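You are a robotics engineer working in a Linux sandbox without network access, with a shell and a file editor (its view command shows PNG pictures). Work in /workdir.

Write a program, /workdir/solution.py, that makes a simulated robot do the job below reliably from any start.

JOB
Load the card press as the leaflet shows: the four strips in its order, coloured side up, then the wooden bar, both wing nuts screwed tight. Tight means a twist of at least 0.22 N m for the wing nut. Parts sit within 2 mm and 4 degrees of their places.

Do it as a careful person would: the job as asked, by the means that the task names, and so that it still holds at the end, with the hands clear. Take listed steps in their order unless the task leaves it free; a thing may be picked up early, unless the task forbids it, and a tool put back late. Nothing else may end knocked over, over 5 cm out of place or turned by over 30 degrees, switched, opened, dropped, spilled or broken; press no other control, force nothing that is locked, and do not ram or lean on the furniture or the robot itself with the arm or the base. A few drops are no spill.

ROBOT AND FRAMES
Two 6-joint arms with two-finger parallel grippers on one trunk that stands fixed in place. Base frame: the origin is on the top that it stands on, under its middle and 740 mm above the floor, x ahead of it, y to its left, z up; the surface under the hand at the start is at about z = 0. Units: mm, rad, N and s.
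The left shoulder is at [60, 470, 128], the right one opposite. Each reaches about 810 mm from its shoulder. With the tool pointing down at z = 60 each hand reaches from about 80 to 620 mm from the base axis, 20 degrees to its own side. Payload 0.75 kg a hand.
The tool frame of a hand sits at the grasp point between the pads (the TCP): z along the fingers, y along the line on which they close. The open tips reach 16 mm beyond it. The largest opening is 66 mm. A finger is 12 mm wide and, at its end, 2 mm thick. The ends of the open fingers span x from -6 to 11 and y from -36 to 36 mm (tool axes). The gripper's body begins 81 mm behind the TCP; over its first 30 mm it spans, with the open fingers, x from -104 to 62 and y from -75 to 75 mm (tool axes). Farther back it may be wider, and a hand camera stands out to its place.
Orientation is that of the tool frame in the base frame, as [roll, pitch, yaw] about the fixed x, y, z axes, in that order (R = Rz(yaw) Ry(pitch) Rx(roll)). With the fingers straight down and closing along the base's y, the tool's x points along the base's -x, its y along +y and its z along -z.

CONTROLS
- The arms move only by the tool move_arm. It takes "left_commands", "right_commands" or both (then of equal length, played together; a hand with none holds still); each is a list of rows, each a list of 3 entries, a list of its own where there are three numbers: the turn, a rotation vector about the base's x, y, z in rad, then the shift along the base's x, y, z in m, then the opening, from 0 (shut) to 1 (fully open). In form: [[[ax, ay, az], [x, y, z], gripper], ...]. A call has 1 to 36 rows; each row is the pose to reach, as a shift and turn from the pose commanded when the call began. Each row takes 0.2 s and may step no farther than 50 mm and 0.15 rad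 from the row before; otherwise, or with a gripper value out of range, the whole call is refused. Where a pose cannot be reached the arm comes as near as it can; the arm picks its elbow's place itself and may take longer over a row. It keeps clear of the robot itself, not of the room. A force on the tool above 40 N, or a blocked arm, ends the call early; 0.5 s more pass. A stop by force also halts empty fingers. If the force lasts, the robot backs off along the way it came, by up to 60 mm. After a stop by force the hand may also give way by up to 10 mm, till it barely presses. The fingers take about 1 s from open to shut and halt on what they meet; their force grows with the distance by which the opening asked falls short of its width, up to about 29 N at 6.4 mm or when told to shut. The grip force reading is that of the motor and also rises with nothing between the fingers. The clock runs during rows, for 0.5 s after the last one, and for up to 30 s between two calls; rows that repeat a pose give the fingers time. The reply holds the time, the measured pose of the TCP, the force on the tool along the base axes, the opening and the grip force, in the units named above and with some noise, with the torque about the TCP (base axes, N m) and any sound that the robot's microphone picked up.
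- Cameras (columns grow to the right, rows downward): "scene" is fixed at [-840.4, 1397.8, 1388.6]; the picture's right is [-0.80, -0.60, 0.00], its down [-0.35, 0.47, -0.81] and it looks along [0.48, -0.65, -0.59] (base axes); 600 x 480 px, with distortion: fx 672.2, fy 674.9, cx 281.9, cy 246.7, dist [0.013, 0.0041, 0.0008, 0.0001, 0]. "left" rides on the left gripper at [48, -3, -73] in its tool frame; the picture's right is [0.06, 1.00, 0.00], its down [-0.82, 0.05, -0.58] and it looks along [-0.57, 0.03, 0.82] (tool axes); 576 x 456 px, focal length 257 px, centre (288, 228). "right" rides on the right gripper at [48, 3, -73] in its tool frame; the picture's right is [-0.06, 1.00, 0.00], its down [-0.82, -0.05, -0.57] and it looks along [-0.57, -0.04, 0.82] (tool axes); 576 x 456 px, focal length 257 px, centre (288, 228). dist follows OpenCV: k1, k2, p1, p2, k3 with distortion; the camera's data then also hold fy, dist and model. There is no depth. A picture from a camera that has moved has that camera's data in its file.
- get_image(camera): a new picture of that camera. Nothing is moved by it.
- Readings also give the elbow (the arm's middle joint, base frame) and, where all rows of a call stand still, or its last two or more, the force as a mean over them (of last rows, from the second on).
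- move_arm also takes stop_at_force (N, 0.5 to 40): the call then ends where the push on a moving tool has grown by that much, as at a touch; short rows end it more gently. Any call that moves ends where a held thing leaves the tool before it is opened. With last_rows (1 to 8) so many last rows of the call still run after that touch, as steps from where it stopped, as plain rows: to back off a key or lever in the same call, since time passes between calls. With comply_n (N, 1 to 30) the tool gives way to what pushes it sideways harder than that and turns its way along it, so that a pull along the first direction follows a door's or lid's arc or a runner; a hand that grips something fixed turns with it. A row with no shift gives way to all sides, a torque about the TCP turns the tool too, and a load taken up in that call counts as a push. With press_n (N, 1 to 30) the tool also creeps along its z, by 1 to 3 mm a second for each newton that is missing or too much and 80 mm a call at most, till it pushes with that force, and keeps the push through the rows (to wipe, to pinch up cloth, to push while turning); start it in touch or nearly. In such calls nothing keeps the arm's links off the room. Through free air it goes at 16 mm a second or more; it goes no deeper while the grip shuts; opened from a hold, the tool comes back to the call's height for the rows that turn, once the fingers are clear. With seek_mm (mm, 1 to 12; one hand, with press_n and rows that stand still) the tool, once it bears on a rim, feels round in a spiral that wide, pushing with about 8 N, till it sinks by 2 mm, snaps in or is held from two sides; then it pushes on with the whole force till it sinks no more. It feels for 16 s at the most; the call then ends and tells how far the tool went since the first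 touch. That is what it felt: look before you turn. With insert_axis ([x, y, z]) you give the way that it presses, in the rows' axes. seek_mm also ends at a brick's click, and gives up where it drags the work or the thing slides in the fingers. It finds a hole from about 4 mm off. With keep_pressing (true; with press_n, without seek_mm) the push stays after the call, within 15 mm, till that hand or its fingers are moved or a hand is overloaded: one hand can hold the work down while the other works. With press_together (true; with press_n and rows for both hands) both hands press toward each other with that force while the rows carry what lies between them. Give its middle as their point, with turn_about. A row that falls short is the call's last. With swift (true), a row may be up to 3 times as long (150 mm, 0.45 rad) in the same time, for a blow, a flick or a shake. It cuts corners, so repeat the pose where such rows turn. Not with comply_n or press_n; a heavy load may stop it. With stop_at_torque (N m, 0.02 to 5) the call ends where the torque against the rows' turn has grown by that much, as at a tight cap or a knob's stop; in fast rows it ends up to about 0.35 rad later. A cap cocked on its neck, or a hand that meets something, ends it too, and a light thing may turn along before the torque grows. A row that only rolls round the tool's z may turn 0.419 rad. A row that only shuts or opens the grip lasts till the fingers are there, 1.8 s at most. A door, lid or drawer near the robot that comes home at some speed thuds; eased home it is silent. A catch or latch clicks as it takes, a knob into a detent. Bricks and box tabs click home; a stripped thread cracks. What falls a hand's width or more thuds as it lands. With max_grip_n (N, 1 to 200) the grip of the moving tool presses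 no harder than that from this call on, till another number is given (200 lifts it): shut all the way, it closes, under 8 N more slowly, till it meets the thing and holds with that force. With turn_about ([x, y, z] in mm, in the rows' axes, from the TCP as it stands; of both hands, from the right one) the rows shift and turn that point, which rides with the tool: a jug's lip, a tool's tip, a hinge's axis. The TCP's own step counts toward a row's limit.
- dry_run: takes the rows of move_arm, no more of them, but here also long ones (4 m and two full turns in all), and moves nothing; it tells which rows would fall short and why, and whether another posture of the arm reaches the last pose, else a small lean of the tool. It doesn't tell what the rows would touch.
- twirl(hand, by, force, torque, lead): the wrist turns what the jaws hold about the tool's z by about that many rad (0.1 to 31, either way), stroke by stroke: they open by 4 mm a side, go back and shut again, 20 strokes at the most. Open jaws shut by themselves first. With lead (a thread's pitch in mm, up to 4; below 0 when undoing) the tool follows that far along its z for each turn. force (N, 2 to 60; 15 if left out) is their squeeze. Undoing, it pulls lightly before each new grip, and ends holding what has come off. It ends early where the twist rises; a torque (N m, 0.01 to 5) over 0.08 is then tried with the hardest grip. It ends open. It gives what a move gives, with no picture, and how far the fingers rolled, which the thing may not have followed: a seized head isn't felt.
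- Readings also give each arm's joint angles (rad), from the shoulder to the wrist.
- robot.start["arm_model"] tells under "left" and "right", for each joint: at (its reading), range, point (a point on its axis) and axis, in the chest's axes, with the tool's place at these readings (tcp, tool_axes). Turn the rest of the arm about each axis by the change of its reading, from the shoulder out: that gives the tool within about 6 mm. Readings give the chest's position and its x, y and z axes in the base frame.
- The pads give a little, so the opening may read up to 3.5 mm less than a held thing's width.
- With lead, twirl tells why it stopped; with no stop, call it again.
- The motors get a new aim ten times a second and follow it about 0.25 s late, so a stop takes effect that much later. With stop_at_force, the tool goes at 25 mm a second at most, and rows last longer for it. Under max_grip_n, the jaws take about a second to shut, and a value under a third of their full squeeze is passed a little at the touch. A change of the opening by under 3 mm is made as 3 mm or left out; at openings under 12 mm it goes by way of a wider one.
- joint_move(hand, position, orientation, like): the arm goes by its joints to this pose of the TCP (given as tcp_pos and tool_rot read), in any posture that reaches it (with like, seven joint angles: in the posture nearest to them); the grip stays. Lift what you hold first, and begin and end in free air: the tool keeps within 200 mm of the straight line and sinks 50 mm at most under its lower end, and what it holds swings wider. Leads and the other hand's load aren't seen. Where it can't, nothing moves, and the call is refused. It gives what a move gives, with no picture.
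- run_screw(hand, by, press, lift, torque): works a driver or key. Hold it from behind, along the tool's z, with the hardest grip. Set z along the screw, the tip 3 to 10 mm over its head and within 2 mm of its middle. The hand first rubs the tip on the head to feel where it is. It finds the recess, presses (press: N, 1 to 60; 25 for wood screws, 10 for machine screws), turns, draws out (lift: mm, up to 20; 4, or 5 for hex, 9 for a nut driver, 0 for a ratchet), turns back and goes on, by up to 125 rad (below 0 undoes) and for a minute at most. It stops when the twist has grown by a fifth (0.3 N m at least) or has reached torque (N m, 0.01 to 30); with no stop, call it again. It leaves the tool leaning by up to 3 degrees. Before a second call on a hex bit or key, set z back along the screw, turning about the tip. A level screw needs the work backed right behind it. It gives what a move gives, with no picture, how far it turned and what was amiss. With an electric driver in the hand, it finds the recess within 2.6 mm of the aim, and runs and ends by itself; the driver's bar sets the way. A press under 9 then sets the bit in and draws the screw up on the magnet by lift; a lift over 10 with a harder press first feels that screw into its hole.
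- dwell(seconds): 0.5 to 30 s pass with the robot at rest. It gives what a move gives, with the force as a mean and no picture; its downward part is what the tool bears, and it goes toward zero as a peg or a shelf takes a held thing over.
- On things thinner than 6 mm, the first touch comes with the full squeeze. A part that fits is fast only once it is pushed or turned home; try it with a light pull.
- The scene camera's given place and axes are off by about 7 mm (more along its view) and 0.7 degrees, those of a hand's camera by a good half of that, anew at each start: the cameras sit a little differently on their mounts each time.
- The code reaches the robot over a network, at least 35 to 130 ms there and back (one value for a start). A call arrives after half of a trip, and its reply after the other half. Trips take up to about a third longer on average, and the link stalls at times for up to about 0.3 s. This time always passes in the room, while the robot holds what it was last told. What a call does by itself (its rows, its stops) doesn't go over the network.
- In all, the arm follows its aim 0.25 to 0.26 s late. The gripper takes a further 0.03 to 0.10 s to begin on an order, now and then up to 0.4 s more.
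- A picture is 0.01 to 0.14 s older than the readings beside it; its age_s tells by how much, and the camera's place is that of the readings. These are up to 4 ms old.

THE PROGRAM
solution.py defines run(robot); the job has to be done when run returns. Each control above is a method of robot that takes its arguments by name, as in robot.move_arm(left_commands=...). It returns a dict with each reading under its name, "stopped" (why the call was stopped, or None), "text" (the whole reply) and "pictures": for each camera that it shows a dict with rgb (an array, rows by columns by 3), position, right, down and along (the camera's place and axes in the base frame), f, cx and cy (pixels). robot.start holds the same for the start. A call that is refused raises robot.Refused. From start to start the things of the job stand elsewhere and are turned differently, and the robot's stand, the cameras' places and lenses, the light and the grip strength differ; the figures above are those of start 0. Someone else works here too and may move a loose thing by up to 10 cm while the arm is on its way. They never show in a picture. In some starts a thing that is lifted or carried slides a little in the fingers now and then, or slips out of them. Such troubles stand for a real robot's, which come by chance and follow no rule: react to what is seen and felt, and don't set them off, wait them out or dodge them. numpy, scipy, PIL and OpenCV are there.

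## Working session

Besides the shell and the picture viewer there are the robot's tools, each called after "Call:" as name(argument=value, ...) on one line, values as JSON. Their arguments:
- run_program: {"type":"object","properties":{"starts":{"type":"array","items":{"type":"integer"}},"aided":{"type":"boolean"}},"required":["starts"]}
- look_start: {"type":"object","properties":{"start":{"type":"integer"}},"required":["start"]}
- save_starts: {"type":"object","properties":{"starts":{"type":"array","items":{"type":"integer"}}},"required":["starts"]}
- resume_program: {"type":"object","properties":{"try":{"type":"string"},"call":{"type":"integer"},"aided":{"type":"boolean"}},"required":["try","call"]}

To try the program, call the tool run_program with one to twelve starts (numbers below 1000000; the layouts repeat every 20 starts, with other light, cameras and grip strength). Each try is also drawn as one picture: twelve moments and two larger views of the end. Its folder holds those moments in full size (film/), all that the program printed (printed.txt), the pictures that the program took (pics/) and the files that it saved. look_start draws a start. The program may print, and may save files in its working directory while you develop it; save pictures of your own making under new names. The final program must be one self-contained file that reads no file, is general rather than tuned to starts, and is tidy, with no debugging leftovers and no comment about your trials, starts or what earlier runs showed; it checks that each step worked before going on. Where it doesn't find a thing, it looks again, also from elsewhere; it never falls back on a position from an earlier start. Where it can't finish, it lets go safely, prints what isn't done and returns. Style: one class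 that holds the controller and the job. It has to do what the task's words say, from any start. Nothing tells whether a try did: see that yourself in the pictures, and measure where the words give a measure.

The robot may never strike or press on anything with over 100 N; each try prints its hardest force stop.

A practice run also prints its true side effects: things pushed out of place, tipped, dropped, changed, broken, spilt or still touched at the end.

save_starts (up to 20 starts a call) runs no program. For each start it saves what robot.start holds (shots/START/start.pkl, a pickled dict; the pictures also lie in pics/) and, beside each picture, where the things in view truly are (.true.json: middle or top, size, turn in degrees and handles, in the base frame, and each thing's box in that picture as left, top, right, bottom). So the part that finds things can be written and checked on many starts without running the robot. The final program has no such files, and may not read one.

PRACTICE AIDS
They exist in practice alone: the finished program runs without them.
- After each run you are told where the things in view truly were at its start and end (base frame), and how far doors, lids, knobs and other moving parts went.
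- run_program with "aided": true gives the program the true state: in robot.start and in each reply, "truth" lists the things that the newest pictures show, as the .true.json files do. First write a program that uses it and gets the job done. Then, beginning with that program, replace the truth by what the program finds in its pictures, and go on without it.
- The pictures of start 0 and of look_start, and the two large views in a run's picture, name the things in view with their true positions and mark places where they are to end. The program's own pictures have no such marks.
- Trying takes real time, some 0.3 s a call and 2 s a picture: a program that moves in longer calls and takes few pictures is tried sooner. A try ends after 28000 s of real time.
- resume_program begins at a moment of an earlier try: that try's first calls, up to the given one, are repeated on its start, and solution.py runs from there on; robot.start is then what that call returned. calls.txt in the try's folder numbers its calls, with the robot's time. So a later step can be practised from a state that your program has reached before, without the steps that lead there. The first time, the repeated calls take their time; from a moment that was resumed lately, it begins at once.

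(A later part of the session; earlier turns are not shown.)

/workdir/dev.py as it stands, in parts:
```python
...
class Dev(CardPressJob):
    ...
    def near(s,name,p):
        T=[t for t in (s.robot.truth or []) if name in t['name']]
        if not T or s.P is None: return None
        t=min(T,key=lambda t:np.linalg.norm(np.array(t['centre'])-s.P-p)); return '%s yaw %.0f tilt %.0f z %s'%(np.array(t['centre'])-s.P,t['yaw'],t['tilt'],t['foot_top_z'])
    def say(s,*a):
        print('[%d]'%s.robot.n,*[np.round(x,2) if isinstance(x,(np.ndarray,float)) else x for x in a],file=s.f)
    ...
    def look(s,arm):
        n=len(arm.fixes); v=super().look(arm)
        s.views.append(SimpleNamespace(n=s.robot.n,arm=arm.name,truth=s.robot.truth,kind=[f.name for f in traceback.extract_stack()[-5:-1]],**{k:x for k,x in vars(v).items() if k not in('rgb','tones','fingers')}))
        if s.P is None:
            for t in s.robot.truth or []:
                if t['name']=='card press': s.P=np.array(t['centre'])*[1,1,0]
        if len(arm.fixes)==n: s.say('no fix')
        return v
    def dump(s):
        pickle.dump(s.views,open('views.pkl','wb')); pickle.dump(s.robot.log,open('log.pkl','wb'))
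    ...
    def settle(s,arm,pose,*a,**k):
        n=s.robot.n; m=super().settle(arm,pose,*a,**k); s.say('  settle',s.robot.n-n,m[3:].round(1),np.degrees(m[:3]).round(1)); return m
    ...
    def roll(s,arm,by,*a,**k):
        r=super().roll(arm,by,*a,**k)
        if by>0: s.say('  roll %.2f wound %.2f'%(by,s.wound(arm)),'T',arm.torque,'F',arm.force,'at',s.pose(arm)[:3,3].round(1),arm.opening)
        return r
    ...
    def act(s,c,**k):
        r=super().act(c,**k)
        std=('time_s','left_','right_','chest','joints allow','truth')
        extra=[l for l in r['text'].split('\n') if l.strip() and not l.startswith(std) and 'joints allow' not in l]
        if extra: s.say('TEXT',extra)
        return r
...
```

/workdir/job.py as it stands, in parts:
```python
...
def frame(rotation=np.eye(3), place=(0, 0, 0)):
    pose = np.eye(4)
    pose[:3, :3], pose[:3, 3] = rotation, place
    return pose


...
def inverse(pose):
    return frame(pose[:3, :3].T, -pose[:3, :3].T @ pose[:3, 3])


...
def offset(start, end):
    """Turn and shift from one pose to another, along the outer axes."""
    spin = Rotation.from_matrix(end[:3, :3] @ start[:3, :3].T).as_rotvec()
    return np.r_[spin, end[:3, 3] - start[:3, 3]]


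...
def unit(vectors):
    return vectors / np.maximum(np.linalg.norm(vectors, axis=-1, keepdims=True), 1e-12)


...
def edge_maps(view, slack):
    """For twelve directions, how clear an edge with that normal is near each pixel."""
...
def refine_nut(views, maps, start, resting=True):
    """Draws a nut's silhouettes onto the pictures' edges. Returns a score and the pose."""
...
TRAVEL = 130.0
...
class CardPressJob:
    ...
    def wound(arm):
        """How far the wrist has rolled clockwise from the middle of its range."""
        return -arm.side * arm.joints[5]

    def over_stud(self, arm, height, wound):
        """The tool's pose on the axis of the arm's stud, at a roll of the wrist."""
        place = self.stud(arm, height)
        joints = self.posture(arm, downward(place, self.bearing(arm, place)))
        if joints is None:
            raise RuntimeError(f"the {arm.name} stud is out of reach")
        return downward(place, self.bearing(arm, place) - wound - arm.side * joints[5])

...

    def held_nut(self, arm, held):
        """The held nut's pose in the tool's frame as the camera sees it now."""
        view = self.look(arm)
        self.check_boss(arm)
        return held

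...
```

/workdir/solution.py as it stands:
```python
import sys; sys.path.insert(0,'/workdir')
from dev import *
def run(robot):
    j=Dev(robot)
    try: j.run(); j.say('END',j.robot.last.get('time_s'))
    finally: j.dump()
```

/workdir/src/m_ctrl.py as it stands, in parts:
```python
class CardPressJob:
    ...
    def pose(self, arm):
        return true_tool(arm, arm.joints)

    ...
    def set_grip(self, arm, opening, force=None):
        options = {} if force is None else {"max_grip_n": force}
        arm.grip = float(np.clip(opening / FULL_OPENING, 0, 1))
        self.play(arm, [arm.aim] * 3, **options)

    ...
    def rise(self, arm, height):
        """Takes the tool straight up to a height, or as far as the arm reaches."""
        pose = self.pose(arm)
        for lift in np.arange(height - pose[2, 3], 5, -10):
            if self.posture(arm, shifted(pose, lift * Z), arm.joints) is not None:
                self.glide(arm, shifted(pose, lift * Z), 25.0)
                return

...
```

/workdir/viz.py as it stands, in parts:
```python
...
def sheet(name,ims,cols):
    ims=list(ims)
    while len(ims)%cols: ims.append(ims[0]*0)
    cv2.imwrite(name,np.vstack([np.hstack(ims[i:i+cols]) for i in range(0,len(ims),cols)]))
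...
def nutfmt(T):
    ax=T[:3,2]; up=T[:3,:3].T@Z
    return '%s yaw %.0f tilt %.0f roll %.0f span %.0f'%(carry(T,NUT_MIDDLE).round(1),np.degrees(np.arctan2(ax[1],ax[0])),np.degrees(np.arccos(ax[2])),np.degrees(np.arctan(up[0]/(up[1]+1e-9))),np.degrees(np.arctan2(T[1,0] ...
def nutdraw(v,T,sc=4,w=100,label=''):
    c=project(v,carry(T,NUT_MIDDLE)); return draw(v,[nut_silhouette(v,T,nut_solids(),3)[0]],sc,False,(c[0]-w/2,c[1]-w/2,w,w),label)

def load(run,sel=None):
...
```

```bash
cd /workdir; ls runs; ls runs/025_start10; grep -v "stops so far" runs/025_start10/dev.txt | sed -n '/fasten right/,$p' | cut -c1-190 | head -130
```

```text
002_start1
003_start12
004_start12
005_start12
005_start17
005_start3
006_start12
007_start12
008_start12
009_start12
010_start12
011_start12
012_start12
013_start12
014_start12
015_start12
016_start12
017_start12
018_start12
019_start12
020_start12
020_start3
020_start7
021_start0
021_start1
021_start2
021_start3
021_start4
021_start5
021_start6
021_start7
021_start8
021_start9
022_start10
022_start11
022_start13
022_start14
022_start15
022_start16
022_start17
022_start18
022_start19
023_start10
023_start17
024_start17
025_start10
025_start11
025_start17
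calls.txt
dev.txt
film
film.png
log.pkl
pics
printed.txt
solution.py
state_100.pkl
state_126.pkl
state_152.pkl
state_178.pkl
state_237.pkl
state_329.pkl
state_338.pkl
state_408.pkl
state_457.pkl
state_466.pkl
state_51.pkl
state_76.pkl
views.pkl
[178] mark fasten right t= None
[198] sightings [array([-154.,  128.,   16.]), array([ -84., -362.,    8.]), array([-321.,   54.,   11.]), array([-426.,  120.,   10.])]
[207]  fit_nut 0.76 [-155.2  127.1   16. ] yaw -91 tilt 90 roll -17 span -2 truth [-155.  127.   16.] yaw -2 tilt 90 z [2.0, 29.0]
[208] plan [-115. -210.    8.] 315.0 1.9s
[214]   settle 2 [ 0.8 -0.1 -0.3] [-0.  -0.3  0. ]
[217]   settle 3 [ 0.3 -0.3 -0.2] [-0.3  0.1 -0.2]
[218] pinch left miss [-1.1  0.5  0.5] [ 0.3  0.  -0.2] F [0.  1.4 3.1] open 8.7 18.3 
[220] TEXT ["left hand out of reach, approached as far as the arm can: row 12 (row 12: the arm would meet the robot's body; short by 19.0 mm and 0.087 rad)"]
[221] TEXT ["left hand out of reach, approached as far as the arm can: row 1 (row 1: the arm would meet the robot's body; short by 24.0 mm and 0.017 rad)"]
[222] TEXT ["left hand out of reach, approached as far as the arm can: row 1 (row 1: the arm would meet the robot's body; short by 24.0 mm and 0.017 rad)"]
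[222]   settle 2 [-13.5 -25.  -43.7] [-7.7 -0.5  1.8]
[223] TEXT ["left hand out of reach, approached as far as the arm can: row 1 (row 1: the arm would meet the robot's body; short by 10.0 mm and 0.017 rad)"]
[225] TEXT ["left hand out of reach, approached as far as the arm can: row 2 (row 2: the arm would meet the robot's body; short by 4.0 mm and 0.0 rad)"]
[235]  fit_nut 0.10 [-112.2 -213.1   18.9] yaw 168 tilt 7 roll 11 span 90 truth [-119. -153.   14.] yaw 18 tilt 120 z [2.0, 26.0]
[235] TROUBLE the wing nut is not where it was set down
[237] mark fasten right t= 502.5
[255] sightings [array([ -82., -364.,    8.]), array([-119., -152.,   14.]), array([-306.,   65.,   10.]), array([-300.,   12.,   11.])]
[257] not allowed right hand would fall short: row 12 (row 12: the arm would meet the robot's body; short by 7.0 mm and 0.0 rad; no clear posture reaches the last pose from here; it does wit
[258] not allowed right hand would fall short: row 12 (row 12: the arm would meet the robot's body; short by 8.0 mm and 0.0 rad; no clear posture reaches the last pose from here; it does wit
[266]  fit_nut 0.76 [ -83.3 -362.5    8.5] yaw 105 tilt 87 roll -18 span -166 truth [ -83. -363.    8.] yaw -166 tilt 90 z [-6.0, 21.0]
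[267] plan [-115. -280.    8.] 60.0 0.5s
[273]   settle 2 [ 0.1  0.3 -0.5] [-0.1 -0.   0.2]
[274] TEXT ["right hand out of reach, approached as far as the arm can: row 2 (row 2: the arm would meet the robot's body; short by 4.0 mm and 0.017 rad)"]
[275] TEXT ["right hand out of reach, approached as far as the arm can: row 2 (row 2: the arm would meet the robot's body; short by 8.0 mm and 0.017 rad)"]
[275]   settle 2 [ 0.8 -0.1 -0.1] [ 0.3 -0.3 -0.1]
[276] pinch right miss [ 0.3  0.6 -0.3] [ 0.1 -0.1  0.2] F [1.5 1.9 2.4] open 8.6 22.0 
[280]   settle 2 [0.4 0.4 1.2] [ 0.1 -0.   0.1]
[292]  fit_nut 0.76 [-120.  -277.3   16.5] yaw 165 tilt 87 roll -18 span -106 truth [-120. -277.   16.] yaw -106 tilt 90 z [2.0, 29.0]
[293] plan [-140. -245.    8.] 120.0 0.4s
[299]   settle 2 [0.2 0.8 0.4] [ 0.2  0.1 -0.1]
[302]   settle 3 [ 0.3 -0.3 -0.1] [-0.  -0.1 -0.2]
[303] pinch right miss [0.  0.6 0.5] [ 0.2  0.2 -0.2] F [-0.1 -0.4  0. ] open 8.7 18.0 
[307]   settle 2 [0.6 1.  0.5] [ 0.3  0.1 -0.1]
[320]  fit_nut 0.57 [-140.4 -246.8   18.9] yaw -47 tilt 8 roll -10 span -147 truth [-141. -246.   18.] yaw -153 tilt 0 z [8.0, 28.0]
[327]   settle 2 [0.6 0.  0.1] [ 0.  -0.1 -0.3]
[328]   settle 1 [-0.1  0.1  0.1] [ 0.1 -0.2 -0.1]
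[329] pinch right miss [ 0.1 -0.1 -0. ] [-0.1  0.2  0.1] F [-0.5 -0.5 -0.3] open 14.6 32.9 
[329] mark start_nut t= 688.6
[330]  held [-0.05  0.   17.46] [-141.2 -245.9   19. ] yaw 21 tilt 0 roll -78 span -147 truth [-141. -245.   18.] yaw -154 tilt 0 z [8.0, 28.0]
[334]  held [-0.05  0.   17.46] [  0.5 -77.   99.9] yaw -108 tilt 0 roll -6 span -24 truth [  0. -77.  99.] yaw -31 tilt 0 z [89.0, 109.0]
[337]   settle 3 [0.4 1.1 2. ] [ 0.3 -0.2  0. ]
[338]  feel 1.4 miss [ 0.4 -0.7 -3. ] [ 0.3 -0.3 -0. ] F [-0.6 -1.2  3.5] open 14.6 32.9 
[338] started [  0.36 -80.41  73.96] F [-0.6 -1.2  3.5]
[338] mark screw t= 714.0
[339]   roll 3.14 wound 1.56 T [-0.05  0.14  0.04] F [ 0.2 -0.9 -1.5] at [ -0.4 -80.   90.9] 14.6
[344]   roll 3.15 wound 1.56 T [0.04 0.05 0.07] F [ 0.9  2.1 -0.2] at [ -0.6 -80.4  89.1] 14.6
[349]   roll 3.15 wound 1.56 T [0.1  0.03 0.04] F [1.4 0.7 0.5] at [  0.1 -80.7  89.2] 14.6
[354]   roll 3.15 wound 1.57 T [-0.02  0.12  0.05] F [0.5 1.  0.7] at [ -1.  -80.2  89.5] 14.6
[359]   roll 3.15 wound 1.57 T [-0.07  0.09  0.07] F [-0.1  1.2 -1. ] at [ -0.7 -80.2  88.9] 14.4
[364]   roll 3.14 wound 1.55 T [0.02 0.   0.08] F [-0.1 -0.7  0.1] at [  0.  -80.5  88. ] 14.4
[369]   roll 3.16 wound 1.56 T [0.09 0.03 0.05] F [-0.6  0.  -0.5] at [ -0.2 -80.5  87.7] 14.4
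[374]   roll 3.15 wound 1.57 T [-0.02  0.13  0.04] F [-1.2 -0.2  0.3] at [ -1.5 -80.   86.7] 13.9
[379]   roll 3.14 wound 1.56 T [-0.16  0.11  0.08] F [0.5 0.6 2.2] at [ -0.6 -80.2  86.3] 13.9
[384]   roll 3.15 wound 1.56 T [0.03 0.13 0.08] F [0.3 1.1 0.5] at [ -0.7 -80.2  86.3] 13.9
[389]   roll 3.15 wound 1.57 T [0.07 0.05 0.06] F [-1.1 -0.3  0.4] at [ -0.1 -80.3  86.1] 13.9
[394] TEXT ['stopped in row 11 (right hand): the torque grew by the amount asked; the commanded pose is now the measured one']
[394]   roll 3.15 wound 1.53 T [ 0.03 -0.05 -0.02] F [-0.6 -1.4 -0.1] at [ -1.2 -80.1  85.2] 13.9
[395]   roll 0.05 wound 1.56 T [0.02 0.   0.27] F [0.1 0.3 0.2] at [ -1.4 -80.   85.3] 14.1
[396]   roll 0.05 wound 1.61 T [-0.07  0.02  0.26] F [ 0.5  1.5 -1.1] at [ -1.7 -79.8  85.2] 14.1
[397]   roll 0.05 wound 1.66 T [-0.02  0.03  0.27] F [0.  2.1 0.1] at [ -1.9 -79.8  85.2] 14.2
[398]   roll 0.05 wound 1.72 T [-0.01  0.03  0.24] F [-0.9  1.1  0.1] at [ -2.2 -79.5  85.2] 14.4
[399]   roll 0.05 wound 1.77 T [-0.05  0.01  0.22] F [ 0.5  1.3 -0.3] at [ -2.4 -79.   85.1] 14.4
[400]   roll 0.05 wound 1.82 T [-0.05  0.05  0.1 ] F [-0.1  2.1 -0.2] at [ -2.7 -78.7  85.1] 14.4
[401]   roll 0.05 wound 1.86 T [0.03 0.02 0.23] F [-1.3  2.8 -1.3] at [ -7.3 -75.2  85.5] 9.7
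[402]   roll 0.05 wound 1.91 T [ 0.13 -0.06  0.21] F [-2.2  3.9  0.2] at [ -8.1 -74.2  86. ] 2.3
[403]   roll 0.05 wound 1.96 T [ 0.06 -0.01  0.42] F [-1.2  5.7 -0.4] at [ -8. -74.  86.] 2.3
[404]   roll 0.05 wound 2.01 T [ 0.17 -0.01  0.42] F [-0.9  5.3 -0.5] at [ -7.8 -73.8  86. ] 2.5
[405]   roll 0.05 wound 2.06 T [ 0.19 -0.09  0.44] F [-0.2  6.1 -0.1] at [ -7.8 -73.8  86. ] 2.9
[406]   roll 0.05 wound 2.10 T [ 0.11 -0.11  0.52] F [ 0.3  4.6 -0.3] at [ -7.8 -73.7  86. ] 3.2
[408] mark fasten left t= 846.0
[418]  fit_nut 0.66 [-118.9 -152.5   14.5] yaw 108 tilt 118 roll -1 span -162 truth [-119. -153.   14.] yaw 18 tilt 120 z [2.0, 26.0]
[419] plan [-115.  -70.    8.] 105.0 1.5s
[425]   settle 2 [0.  0.3 0.7] [ 0.2 -0.2 -0.1]
[426]   settle 1 [-0.6  0.  -0.4] [-0.1  0.  -0.1]
[427] pinch right miss [ 0.9 -0.2  0.5] [ 0.1 -0.1  0.2] F [1.1 1.4 2.6] open 8.6 22.5 
[431]   settle 2 [-2.1 -1.3 -2.1] [-0.5  0.2  0.5]
[444]  fit_nut 0.66 [-117.1  -70.1   18.1] yaw -119 tilt 1 roll 46 span -163 truth [-117.  -70.   18.] yaw 17 tilt 0 z [8.0, 28.0]
[452]   settle 3 [0.8 1.  3.3] [0.1 0.  0. ]
[456]   settle 4 [-0.7 -1.1  1.1] [-0.2 -0.  -0.2]
[457] pinch left miss [ 0.5  1.9 -0.7] [0.5 0.1 0.2] F [ 0.   2.5 -0.3] open 14.8 32.7 
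[457] mark start_nut t= 956.7
[458]  held [-1.05  0.   16.78] [-117.5  -68.5   18.2] yaw -79 tilt 1 roll 7 span 17 truth [-118.  -68.   18.] yaw 16 tilt 0 z [8.0, 29.0]
[462]  held [-1.05  0.   16.78] [ -1.2  78.4 101.8] yaw 17 tilt 1 roll -82 span -156 truth [ -2.  79. 102.] yaw -157 tilt 1 z [92.0, 112.0]
[465]   settle 3 [ 0.5  0.1 -0.2] [-0.1 -0.1 -0.2]
[466]  feel 1.4 miss [ 1.  -0.7 -3.8] [-0.4 -0.2  0. ] F [-0.3  1.   1. ] open 14.8 33.4 
[466] started [ 1.03 79.4  73.23] F [-0.3  1.   1. ]
[466] mark screw t= 983.7
[467]   roll 3.14 wound 1.55 T [0.07 0.13 0.08] F [0.9 0.9 4.4] at [ 1.3 79.6 89.5] 14.8
[472]   roll 3.17 wound 1.55 T [-0.09  0.01  0.08] F [ 1.1 -1.7  0.7] at [ 1.4 80.  90.1] 14.8
[477]   roll 3.16 wound 1.55 T [-0.02  0.02  0.06] F [ 0.4  0.8 -0.2] at [ 0.9 79.9 90.2] 14.8
[482]   roll 3.17 wound 1.56 T [0.03 0.06 0.06] F [ 0.4 -0.2  0.5] at [ 0.9 79.9 90.1] 14.8
[487]   roll 3.16 wound 1.54 T [-0.02  0.11  0.06] F [ 0.2 -1.7 -0.7] at [ 0.6 79.8 89.1] 14.8
[492]   roll 3.17 wound 1.55 T [-0.02  0.05  0.04] F [ 0.1 -1.   0.6] at [ 1.  80.  89.4] 14.8
[497]   roll 3.17 wound 1.54 T [-0.06  0.    0.06] F [-0.9  0.1  0.5] at [ 1.  79.8 88.8] 14.8
[502]   roll 3.17 wound 1.55 T [-0.08  0.05  0.07] F [ 0.1 -0.3 -0.6] at [ 0.9 80.  88.2] 14.8
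[507]   roll 3.17 wound 1.56 T [-0.02  0.05  0.04] F [0.6 0.5 0.6] at [ 0.8 80.  87.5] 14.6
[512]   roll 3.16 wound 1.54 T [-0.07  0.    0.06] F [-0.1 -0.4 -0.4] at [ 1.1 80.  86.9] 14.6
[517]   roll 3.17 wound 1.55 T [0.04 0.03 0.05] F [ 0.4 -0.5  0.2] at [ 0.9 79.6 86.7] 14.6
[522]   roll 3.17 wound 1.55 T [0.04 0.05 0.21] F [ 0.6 -0.5 -0.3] at [ 0.8 79.9 84.9] 14.6
[527] TEXT ['stopped in row 4 (left hand): the torque grew by the amount asked; the commanded pose is now the measured one']
[527]   roll 3.17 wound -0.89 T [ 0.08  0.03 -0.16] F [ 1.4 -1.5  1.3] at [-0.1 79.7 85.7] 13.9
[528]   roll 0.05 wound -0.87 T [-0.05  0.01  0.22] F [-0.3 -0.4  0.4] at [-0.2 79.7 85.7] 13.9
[529]   roll 0.05 wound -0.82 T [-0.1  -0.02  0.35] F [ 0.5 -0.8  0.2] at [-0.3 79.8 85.7] 13.9
[530]   roll 0.05 wound -0.77 T [-0.07 -0.04  0.39] F [-0.6  0.5 -0.8] at [-0.3 79.7 85.7] 14.1
[531]   roll 0.05 wound -0.72 T [0.08 0.06 0.48] F [-1.4  0.2  0.6] at [-0.3 79.7 85.7] 14.1
[535] END 1123.8
```

```bash
cd /workdir; grep -h "holes" runs/02[0-5]*/dev.txt | sed 's/.*slip//' | awk '{print}' | python3 -c "
import sys,re,numpy as np
R=[]
for l in sys.stdin:
    v=[float(x) for x in re.findall(r'-?\d+\.?\d*',l)]
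    R.append(v[:6])
R=np.array(R); print(len(R)); big=(np.abs(R[:,:3]).max(1)>1.5)|(np.abs(R[:,3:]).max(1)>1.5); print(R[big])
"; grep -h "TROUBLE" runs/02[0-5]*/dev.txt | sed 's/^[^ ]* //' | sort | uniq -c
cat > k12.py <<'E'
import sys; sys.path.insert(0,'/workdir')
from dev import *
def run(robot):
    j=Dev(robot,'/workdir/runs/025_start10/state_338.pkl'); arm=j.right
    try:
        j.act('dwell',seconds=0.5)
        aims=[arm.aim-arm.side*a*np.eye(6)[5] for a in np.linspace(0,4,9)[1:]]
        rows=j.rows(arm,aims); j.say('wrapped',j.robot.dry_run(**rows)['text'][:300])
        for r in rows['right_commands']:
            v=np.array(r[0])
            if v[2]>0: r[0]=(v-2*np.pi*unit(v)).tolist()
        j.say('unwrapped',j.robot.dry_run(**rows)['text'][:300])
        j.roll(arm,2.0-j.wound(arm),0.3)
        aligned=j.wound(arm)
        j.set_grip(arm,62)
        j.settle(arm,j.over_stud(arm,66+9+16,j.wound(arm)),1.0,3)
        for k in range(16):
            j.set_grip(arm,62)
            j.roll(arm,aligned-np.pi-j.wound(arm),0.4)
            j.set_grip(arm,24)
            st=j.roll(arm,2.05-j.wound(arm),0.13,stop_at_torque=0.15)
            if k%3==0 or st:
                j.look(arm); j.say('truth',j.near('wing nut',j.pose(arm)[:3,3]),'tool x',np.degrees(np.arctan2(j.pose(arm)[1,0],j.pose(arm)[0,0])))
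            aligned=j.wound(arm)-0.96
            if st: break
        for k in range(30):
            j.roll(arm,0.04,0.1)
            if k%3==0:
                j.look(arm); j.say('truth',j.near('wing nut',j.pose(arm)[:3,3]),'tool x',np.degrees(np.arctan2(j.pose(arm)[1,0],j.pose(arm)[0,0])))
            if j.wound(arm)>2.9: break
        j.set_grip(arm,62); j.look(arm); j.say('truth',j.near('wing nut',j.pose(arm)[:3,3]))
        j.rise(arm,TRAVEL)
    finally: j.dump()
E
cp k12.py solution.py
```

```text
112
[[-0.3  3.1 -0.1  0.1  0.2  2.5]
 [-0.3 -2.5  0.  -0.5  0.1 -2.1]
 [ 0.1  2.4  0.   0.6 -0.1  1.9]
 [ 0.   4.6 -0.   0.5  0.1  4. ]
 [-2.1  0.1  0.7  0.  -0.2 -0.8]
 [ 2.4  0.7 -0.2 -0.1  0.7 -1.6]
 [-0.2  2.4  0.2  0.1 -0.1  2. ]
 [-0.1  3.9  0.1  0.7  0.   2.9]
 [ 0.3  5.3 -0.1  1.9 -0.   3.3]]
      6 TROUBLE no loose wing nut was found
      1 TROUBLE the bar is not where it was seen
      8 TROUBLE the black strip lies askew in the fingers
      8 TROUBLE the white strip lies askew in the fingers
      1 TROUBLE the wing nut is not in the fingers
      2 TROUBLE the wing nut is not where it was set down
```

Call:
resume_program(try="025_start10", call=338, aided=true)

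```text
start 10: the program ran to its end; ended at 937 s after 102 calls; force stops 0; side effects: none; picture: runs/026_start10/film.png
truly, at the start (base frame, mm): card strip middle [224.0, -245.0, 20.0], turned -90.0 degrees; card strip middle [314.0, 235.0, 20.0], turned -90.0 degrees; card strip middle [224.0, 235.0, 20.0], turned -90.0 degrees; card strip middle [314.0, -245.0, 20.0], turned -90.0 degrees; press bar middle [119.0, 253.0, 17.0], turned -79.0 degrees; wing nut middle [81.0, 122.0, 16.0], turned -2.0 degrees; wing nut middle [156.0, -368.0, 8.0], turned -166.0 degrees; leaflet middle [491.0, -2.0, 133.0], turned -91.0 degrees; card press middle [239.0, -5.0, 43.0], turned -90.0 degrees; press board middle [219.0, -5.0, 9.0], turned -90.0 degrees
truly, at the end (base frame, mm): card strip middle [238.0, -4.0, 37.0], turned -90.0 degrees; card strip middle [238.0, -5.0, 40.0], turned -90.0 degrees; card strip middle [239.0, -4.0, 43.0], turned -90.0 degrees; card strip middle [239.0, -5.0, 46.0], turned -90.0 degrees; press bar middle [239.0, -4.0, 57.0], turned -90.0 degrees; wing nut middle [120.0, -157.0, 14.0], turned 18.0 degrees; wing nut middle [239.0, -85.0, 76.0], turned -93.0 degrees; card press middle [239.0, -5.0, 43.0], turned -90.0 degrees; press board middle [219.0, -5.0, 9.0], turned -90.0 degrees; leaflet middle [491.0, -2.0, 133.0], turned -91.0 degrees
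```

```bash
cd /workdir; grep -v "stops so far" runs/026_start10/dev.txt | cut -c1-260; cat runs/026_start10/printed.txt
```

```text
[340] wrapped right hand would fall short: row 7, 8 (row 7: joint 6 at its end (1 is at the shoulder); short by 1.0 mm and 1.292 rad; another posture of the arm reaches the last pose)
[341] unwrapped every row is in reach
[342]   roll 3.57 wound 1.99 T [-0.01  0.08  0.05] F [-0.8 -1.4 -1. ] at [ -0.2 -80.   90.7] 14.6
[344]   settle 1 [-0.4  0.7  0.4] [0.1 0.2 0.1]
[348]   roll 3.20 wound 2.04 T [ 0.02 -0.01  0.06] F [ 0.5 -0.5  0. ] at [  1.8 -81.6  91. ] 22.4
[349] truth [  0. -80.  82.] yaw -2 tilt 0 z [72.0, 92.0] tool x 129.65
[353]   roll 4.10 wound 2.03 T [-0.01 -0.03  0.09] F [-0.7 -1.7 -0.1] at [  1.7 -81.7  91.2] 23.9
[357]   roll 4.11 wound 2.05 T [-0.04  0.    0.03] F [-0.2 -0.9  1.3] at [  1.6 -81.5  92.1] 24.1
[361]   roll 4.10 wound 2.04 T [-0.05 -0.01  0.08] F [ 0.4 -0.6  1.4] at [  1.7 -81.9  91.7] 23.9
[362] truth [  0. -80.  80.] yaw -179 tilt 0 z [70.0, 91.0] tool x 129.87
[366]   roll 4.12 wound 2.04 T [ 0.01 -0.03  0.08] F [ 0.4 -2.2 -0.9] at [  1.6 -81.8  92. ] 23.9
[370]   roll 4.11 wound 2.04 T [-0.09  0.05  0.11] F [-0.8 -1.1  0.5] at [  1.7 -81.2  92.2] 24.3
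[374]   roll 4.10 wound 2.03 T [-0.05  0.    0.07] F [ 1.  -1.3  0.8] at [  1.3 -81.5  91.4] 24.1
[375] truth [  0. -80.  79.] yaw 0 tilt 0 z [68.0, 89.0] tool x 130.08
[379]   roll 4.11 wound 2.04 T [0.01 0.   0.03] F [-0.5 -1.  -0.2] at [  1.  -81.7  92.4] 24.9
[383]   roll 4.10 wound 2.04 T [ 0.01  0.01 -0.01] F [-0.1 -0.4 -0.3] at [  1.3 -81.5  92. ] 23.9
[387]   roll 4.10 wound 2.03 T [-0.02 -0.01  0.1 ] F [-0.2 -1.   1. ] at [  1.6 -81.4  91.9] 24.3
[388] truth [  0. -80.  77.] yaw 180 tilt 0 z [67.0, 87.0] tool x 130.12
[392]   roll 4.12 wound 2.04 T [ 0.   -0.01  0.08] F [-0.6 -1.7  0.4] at [  1.  -81.3  92.1] 24.5
[396] TEXT ['stopped in row 13 (right hand): the torque grew by the amount asked; the commanded pose is now the measured one']
[396]   roll 4.11 wound -0.50 T [ 0.02  0.   -0.07] F [ 0.5 -0.1  1.2] at [  0.3 -78.5  93. ] 23.6
[397] truth [  0. -80.  76.] yaw -32 tilt 0 z [66.0, 86.0] tool x -84.78
[398]   roll 0.04 wound -0.48 T [-0.04 -0.03  0.09] F [-0.4 -0.8  1.8] at [  0.5 -78.3  93.1] 23.8
[399] truth [  0. -80.  76.] yaw -32 tilt 0 z [66.0, 86.0] tool x -85.56
[400]   roll 0.04 wound -0.44 T [0.09 0.06 0.25] F [ 0.3 -0.3 -1.8] at [  0.6 -78.1  93.2] 23.9
[401]   roll 0.04 wound -0.41 T [0.1  0.07 0.28] F [ 0.5 -0.8 -2.2] at [  0.6 -78.1  93.2] 23.9
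[402]   roll 0.04 wound -0.36 T [0.11 0.12 0.3 ] F [-0.4 -0.5 -2. ] at [  0.6 -78.2  93.2] 23.9
[403] truth [  0. -80.  76.] yaw -37 tilt 0 z [66.0, 86.0] tool x -92.4
[404]   roll 0.04 wound -0.33 T [-0.05 -0.08  0.36] F [0.3 0.3 0.6] at [  0.7 -78.2  93.2] 23.9
[405]   roll 0.04 wound -0.30 T [-0.07 -0.11  0.39] F [ 1.1 -1.8  1.1] at [  0.7 -78.3  93.2] 23.9
[406]   roll 0.04 wound -0.26 T [-0.04  0.01  0.43] F [1.8 1.  1.7] at [  0.8 -78.3  93.2] 24.1
[407] truth [  0. -80.  76.] yaw -44 tilt 0 z [66.0, 86.0] tool x -98.55
[408]   roll 0.04 wound -0.22 T [-0.12 -0.04  0.47] F [ 1.9 -0.1  2.7] at [  0.9 -78.4  93.2] 24.1
[409]   roll 0.04 wound -0.18 T [-0.16 -0.07  0.46] F [1.2 0.6 2.5] at [  0.9 -78.4  93.2] 24.1
[410]   roll 0.04 wound -0.14 T [-0.14 -0.12  0.5 ] F [0.5 0.2 1.2] at [  1.  -78.4  93.1] 24.1
[411] truth [  0. -80.  76.] yaw -50 tilt 0 z [66.0, 86.0] tool x -105.36
[412]   roll 0.04 wound -0.10 T [-0.12 -0.07  0.58] F [0.4 1.3 1.4] at [  1.  -78.5  93.1] 24.1
[413]   roll 0.04 wound -0.06 T [-0.13 -0.13  0.62] F [ 0.1 -2.  -0.4] at [  1.1 -78.5  93.1] 24.1
[414]   roll 0.04 wound -0.02 T [-0.21 -0.12  0.62] F [2.1 0.5 2. ] at [  1.1 -78.5  93.2] 24.1
[415] truth [  0. -80.  76.] yaw -57 tilt 0 z [66.0, 86.0] tool x -112.05
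[416]   roll 0.04 wound 0.02 T [-0.12 -0.05  0.67] F [ 0.9 -1.1  1.6] at [  1.1 -78.6  93.1] 24.1
[417]   roll 0.04 wound 0.06 T [-0.15 -0.07  0.7 ] F [ 0.5 -0.1  1.7] at [  1.1 -78.7  93.1] 24.1
[418]   roll 0.04 wound 0.10 T [-0.15 -0.11  0.78] F [ 1.3 -1.1  1.5] at [  1.2 -78.7  93.1] 24.1
[419] truth [  0. -80.  76.] yaw -64 tilt 0 z [66.0, 86.0] tool x -118.75
[420]   roll 0.04 wound 0.15 T [-0.05 -0.04  0.25] F [ 0.4 -2.1  0.4] at [  1.3 -78.9  93.2] 24.5
[421]   roll 0.04 wound 0.19 T [-0.14 -0.06  0.47] F [ 1.2 -1.2  1.9] at [  1.3 -79.   93.3] 24.7
[422]   roll 0.04 wound 0.23 T [-0.12 -0.08  0.45] F [ 0.6 -1.   0.7] at [  1.4 -79.   93.4] 24.7
[423] truth [  0. -80.  76.] yaw -71 tilt 0 z [66.0, 86.0] tool x -126.24
[424]   roll 0.04 wound 0.27 T [-0.16 -0.06  0.57] F [ 1.1 -0.4  0.7] at [  1.4 -79.   93.5] 24.7
[425]   roll 0.04 wound 0.29 T [0.11 0.07 0.99] F [ 1.3 -1.9  3.7] at [  1.5 -79.1  93.5] 24.7
[426]   roll 0.04 wound 0.35 T [-0.2  -0.02  0.61] F [ 0.6 -0.4  4.2] at [  1.5 -79.2  93.6] 24.9
[427] truth [  0. -80.  76.] yaw -77 tilt 0 z [66.0, 86.0] tool x -133.0
[428]   roll 0.04 wound 0.37 T [-0.04  0.03  1.03] F [ 0.5 -2.3  3.9] at [  1.5 -79.2  93.6] 24.9
[429]   roll 0.04 wound 0.41 T [0.15 0.08 1.13] F [ 2.1 -3.6  5.3] at [  1.5 -79.3  93.7] 24.9
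[430]   roll 0.04 wound 0.44 T [0.02 0.   1.15] F [ 2.  -4.9  1.4] at [  1.5 -79.4  93.6] 24.9
[431] truth [  0. -80.  76.] yaw -82 tilt 0 z [66.0, 86.0] tool x -138.26
[432]   roll 0.04 wound 0.48 T [0.11 0.05 1.24] F [ 1.1 -4.8  3.5] at [  1.6 -79.4  93.7] 24.9
[433]   roll 0.04 wound 0.52 T [ 0.03 -0.03  1.24] F [ 1.4 -3.3  1.1] at [  1.5 -79.5  93.7] 24.9
[434]   roll 0.04 wound 0.56 T [0.04 0.   1.31] F [ 2.2 -3.8  1.6] at [  1.7 -79.6  93.8] 25.1
[435] truth [  0. -80.  76.] yaw -89 tilt 0 z [66.0, 86.0] tool x -145.14
[436]   roll 0.04 wound 0.60 T [0.14 0.04 1.35] F [ 0.9 -4.3  4.4] at [  1.6 -79.7  93.7] 25.1
[437]   roll 0.04 wound 0.63 T [0.1  0.02 1.36] F [ 1.6 -4.7  2.6] at [  1.6 -79.7  93.7] 25.1
[439] truth [  0. -80.  76.] yaw -93 tilt 0 z [66.0, 86.0]
```

```bash
cd /workdir; cat > h0.py <<'E'
from viz import *
ims=[]
for run in ('025_start10','025_start11','025_start17'):
    for v in load(run,lambda v:'held_nut' in v.kind):
        held=frame(np.diag([1.,-1,-1]),[0,0,17.5]); T=v.tool@held
        maps=[edge_maps(v,0)]
        s,T2=refine_nut([v],maps,T,False)
        t=min([t for t in v.truth if t['name']=='wing nut'],key=lambda t:np.linalg.norm(np.array(t['centre'])-v.P-T[:3,3]))
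        o=offset(held,inverse(v.tool)@T2)
        print(run,v.n,'%.2f'%s,np.degrees(o[:3]).round(1),o[3:].round(1),nutfmt(T2),np.array(t['centre'])-v.P,t['yaw'],t['tilt'])
        ims.append(nutdraw(v,T2,2,170,'%s %d'%(run[-2:],v.n)))
sheet('v/a.png',ims,4)
E
python3 h0.py
```

```text
025_start10 330 0.30 [0.6 2.5 0.8] [-0.  -0.6  0.5] [-140.8 -246.2   18.9] yaw 45 tilt 3 roll 78 span -148 [-141. -245.   18.] -154.0 0
025_start10 334 0.19 [0.6 2.6 1.8] [ 1.6 -0.7  0.3] [  2.2 -76.3  99.4] yaw 175 tilt 3 roll 70 span -25 [  0. -77.  99.] -31.0 0
025_start10 458 0.50 [ 0.2 -0.2  0.9] [-0.2  0.5 -0.8] [-117.8  -68.1   18.1] yaw -67 tilt 1 roll -7 span 16 [-118.  -68.   18.] 16.0 0
025_start10 462 0.24 [-3.6  0.1  0.9] [-0.1  1.3 -0.2] [ -2.3  78.8 101.2] yaw -55 tilt 4 roll -12 span -157 [ -2.  79. 102.] -157.0 1
025_start11 259 0.37 [-0.9  0.6  0.8] [ 0.5 -0.3  0.1] [-116.6 -106.9   18.8] yaw -48 tilt 1 roll -41 span -179 [-116. -106.   18.] 176.0 0
025_start11 263 0.18 [0.6 3.7 0.2] [ 1.4 -0.8  1. ] [  1.  -74.7 105.5] yaw 167 tilt 4 roll 64 span -40 [  0. -75. 106.] -45.0 1
025_start11 382 0.51 [-1.1  0.6  0.5] [ 0.9  0.8 -0.8] [-117.2  -71.7   19.4] yaw -78 tilt 1 roll -21 span 172 [-117.  -72.   18.] 172.0 0
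025_start11 386 0.33 [ 0.3 -1.   0.5] [0.2 0.3 0.6] [  2.   77.5 100.9] yaw -162 tilt 1 roll -67 span -139 [  2.  77. 101.] -139.0 0
025_start17 275 0.38 [0.4 0.3 0.4] [1.  0.1 0.6] [-142.1 -141.1   18.7] yaw 70 tilt 0 roll 47 span -153 [-142. -141.   18.] -153.0 0
025_start17 279 0.50 [0.2 0.3 0. ] [ 1.2 -0.   0.5] [ -0.1 -79.1 104.5] yaw -129 tilt 2 roll 9 span -30 [  0. -79. 104.] -30.0 1
```

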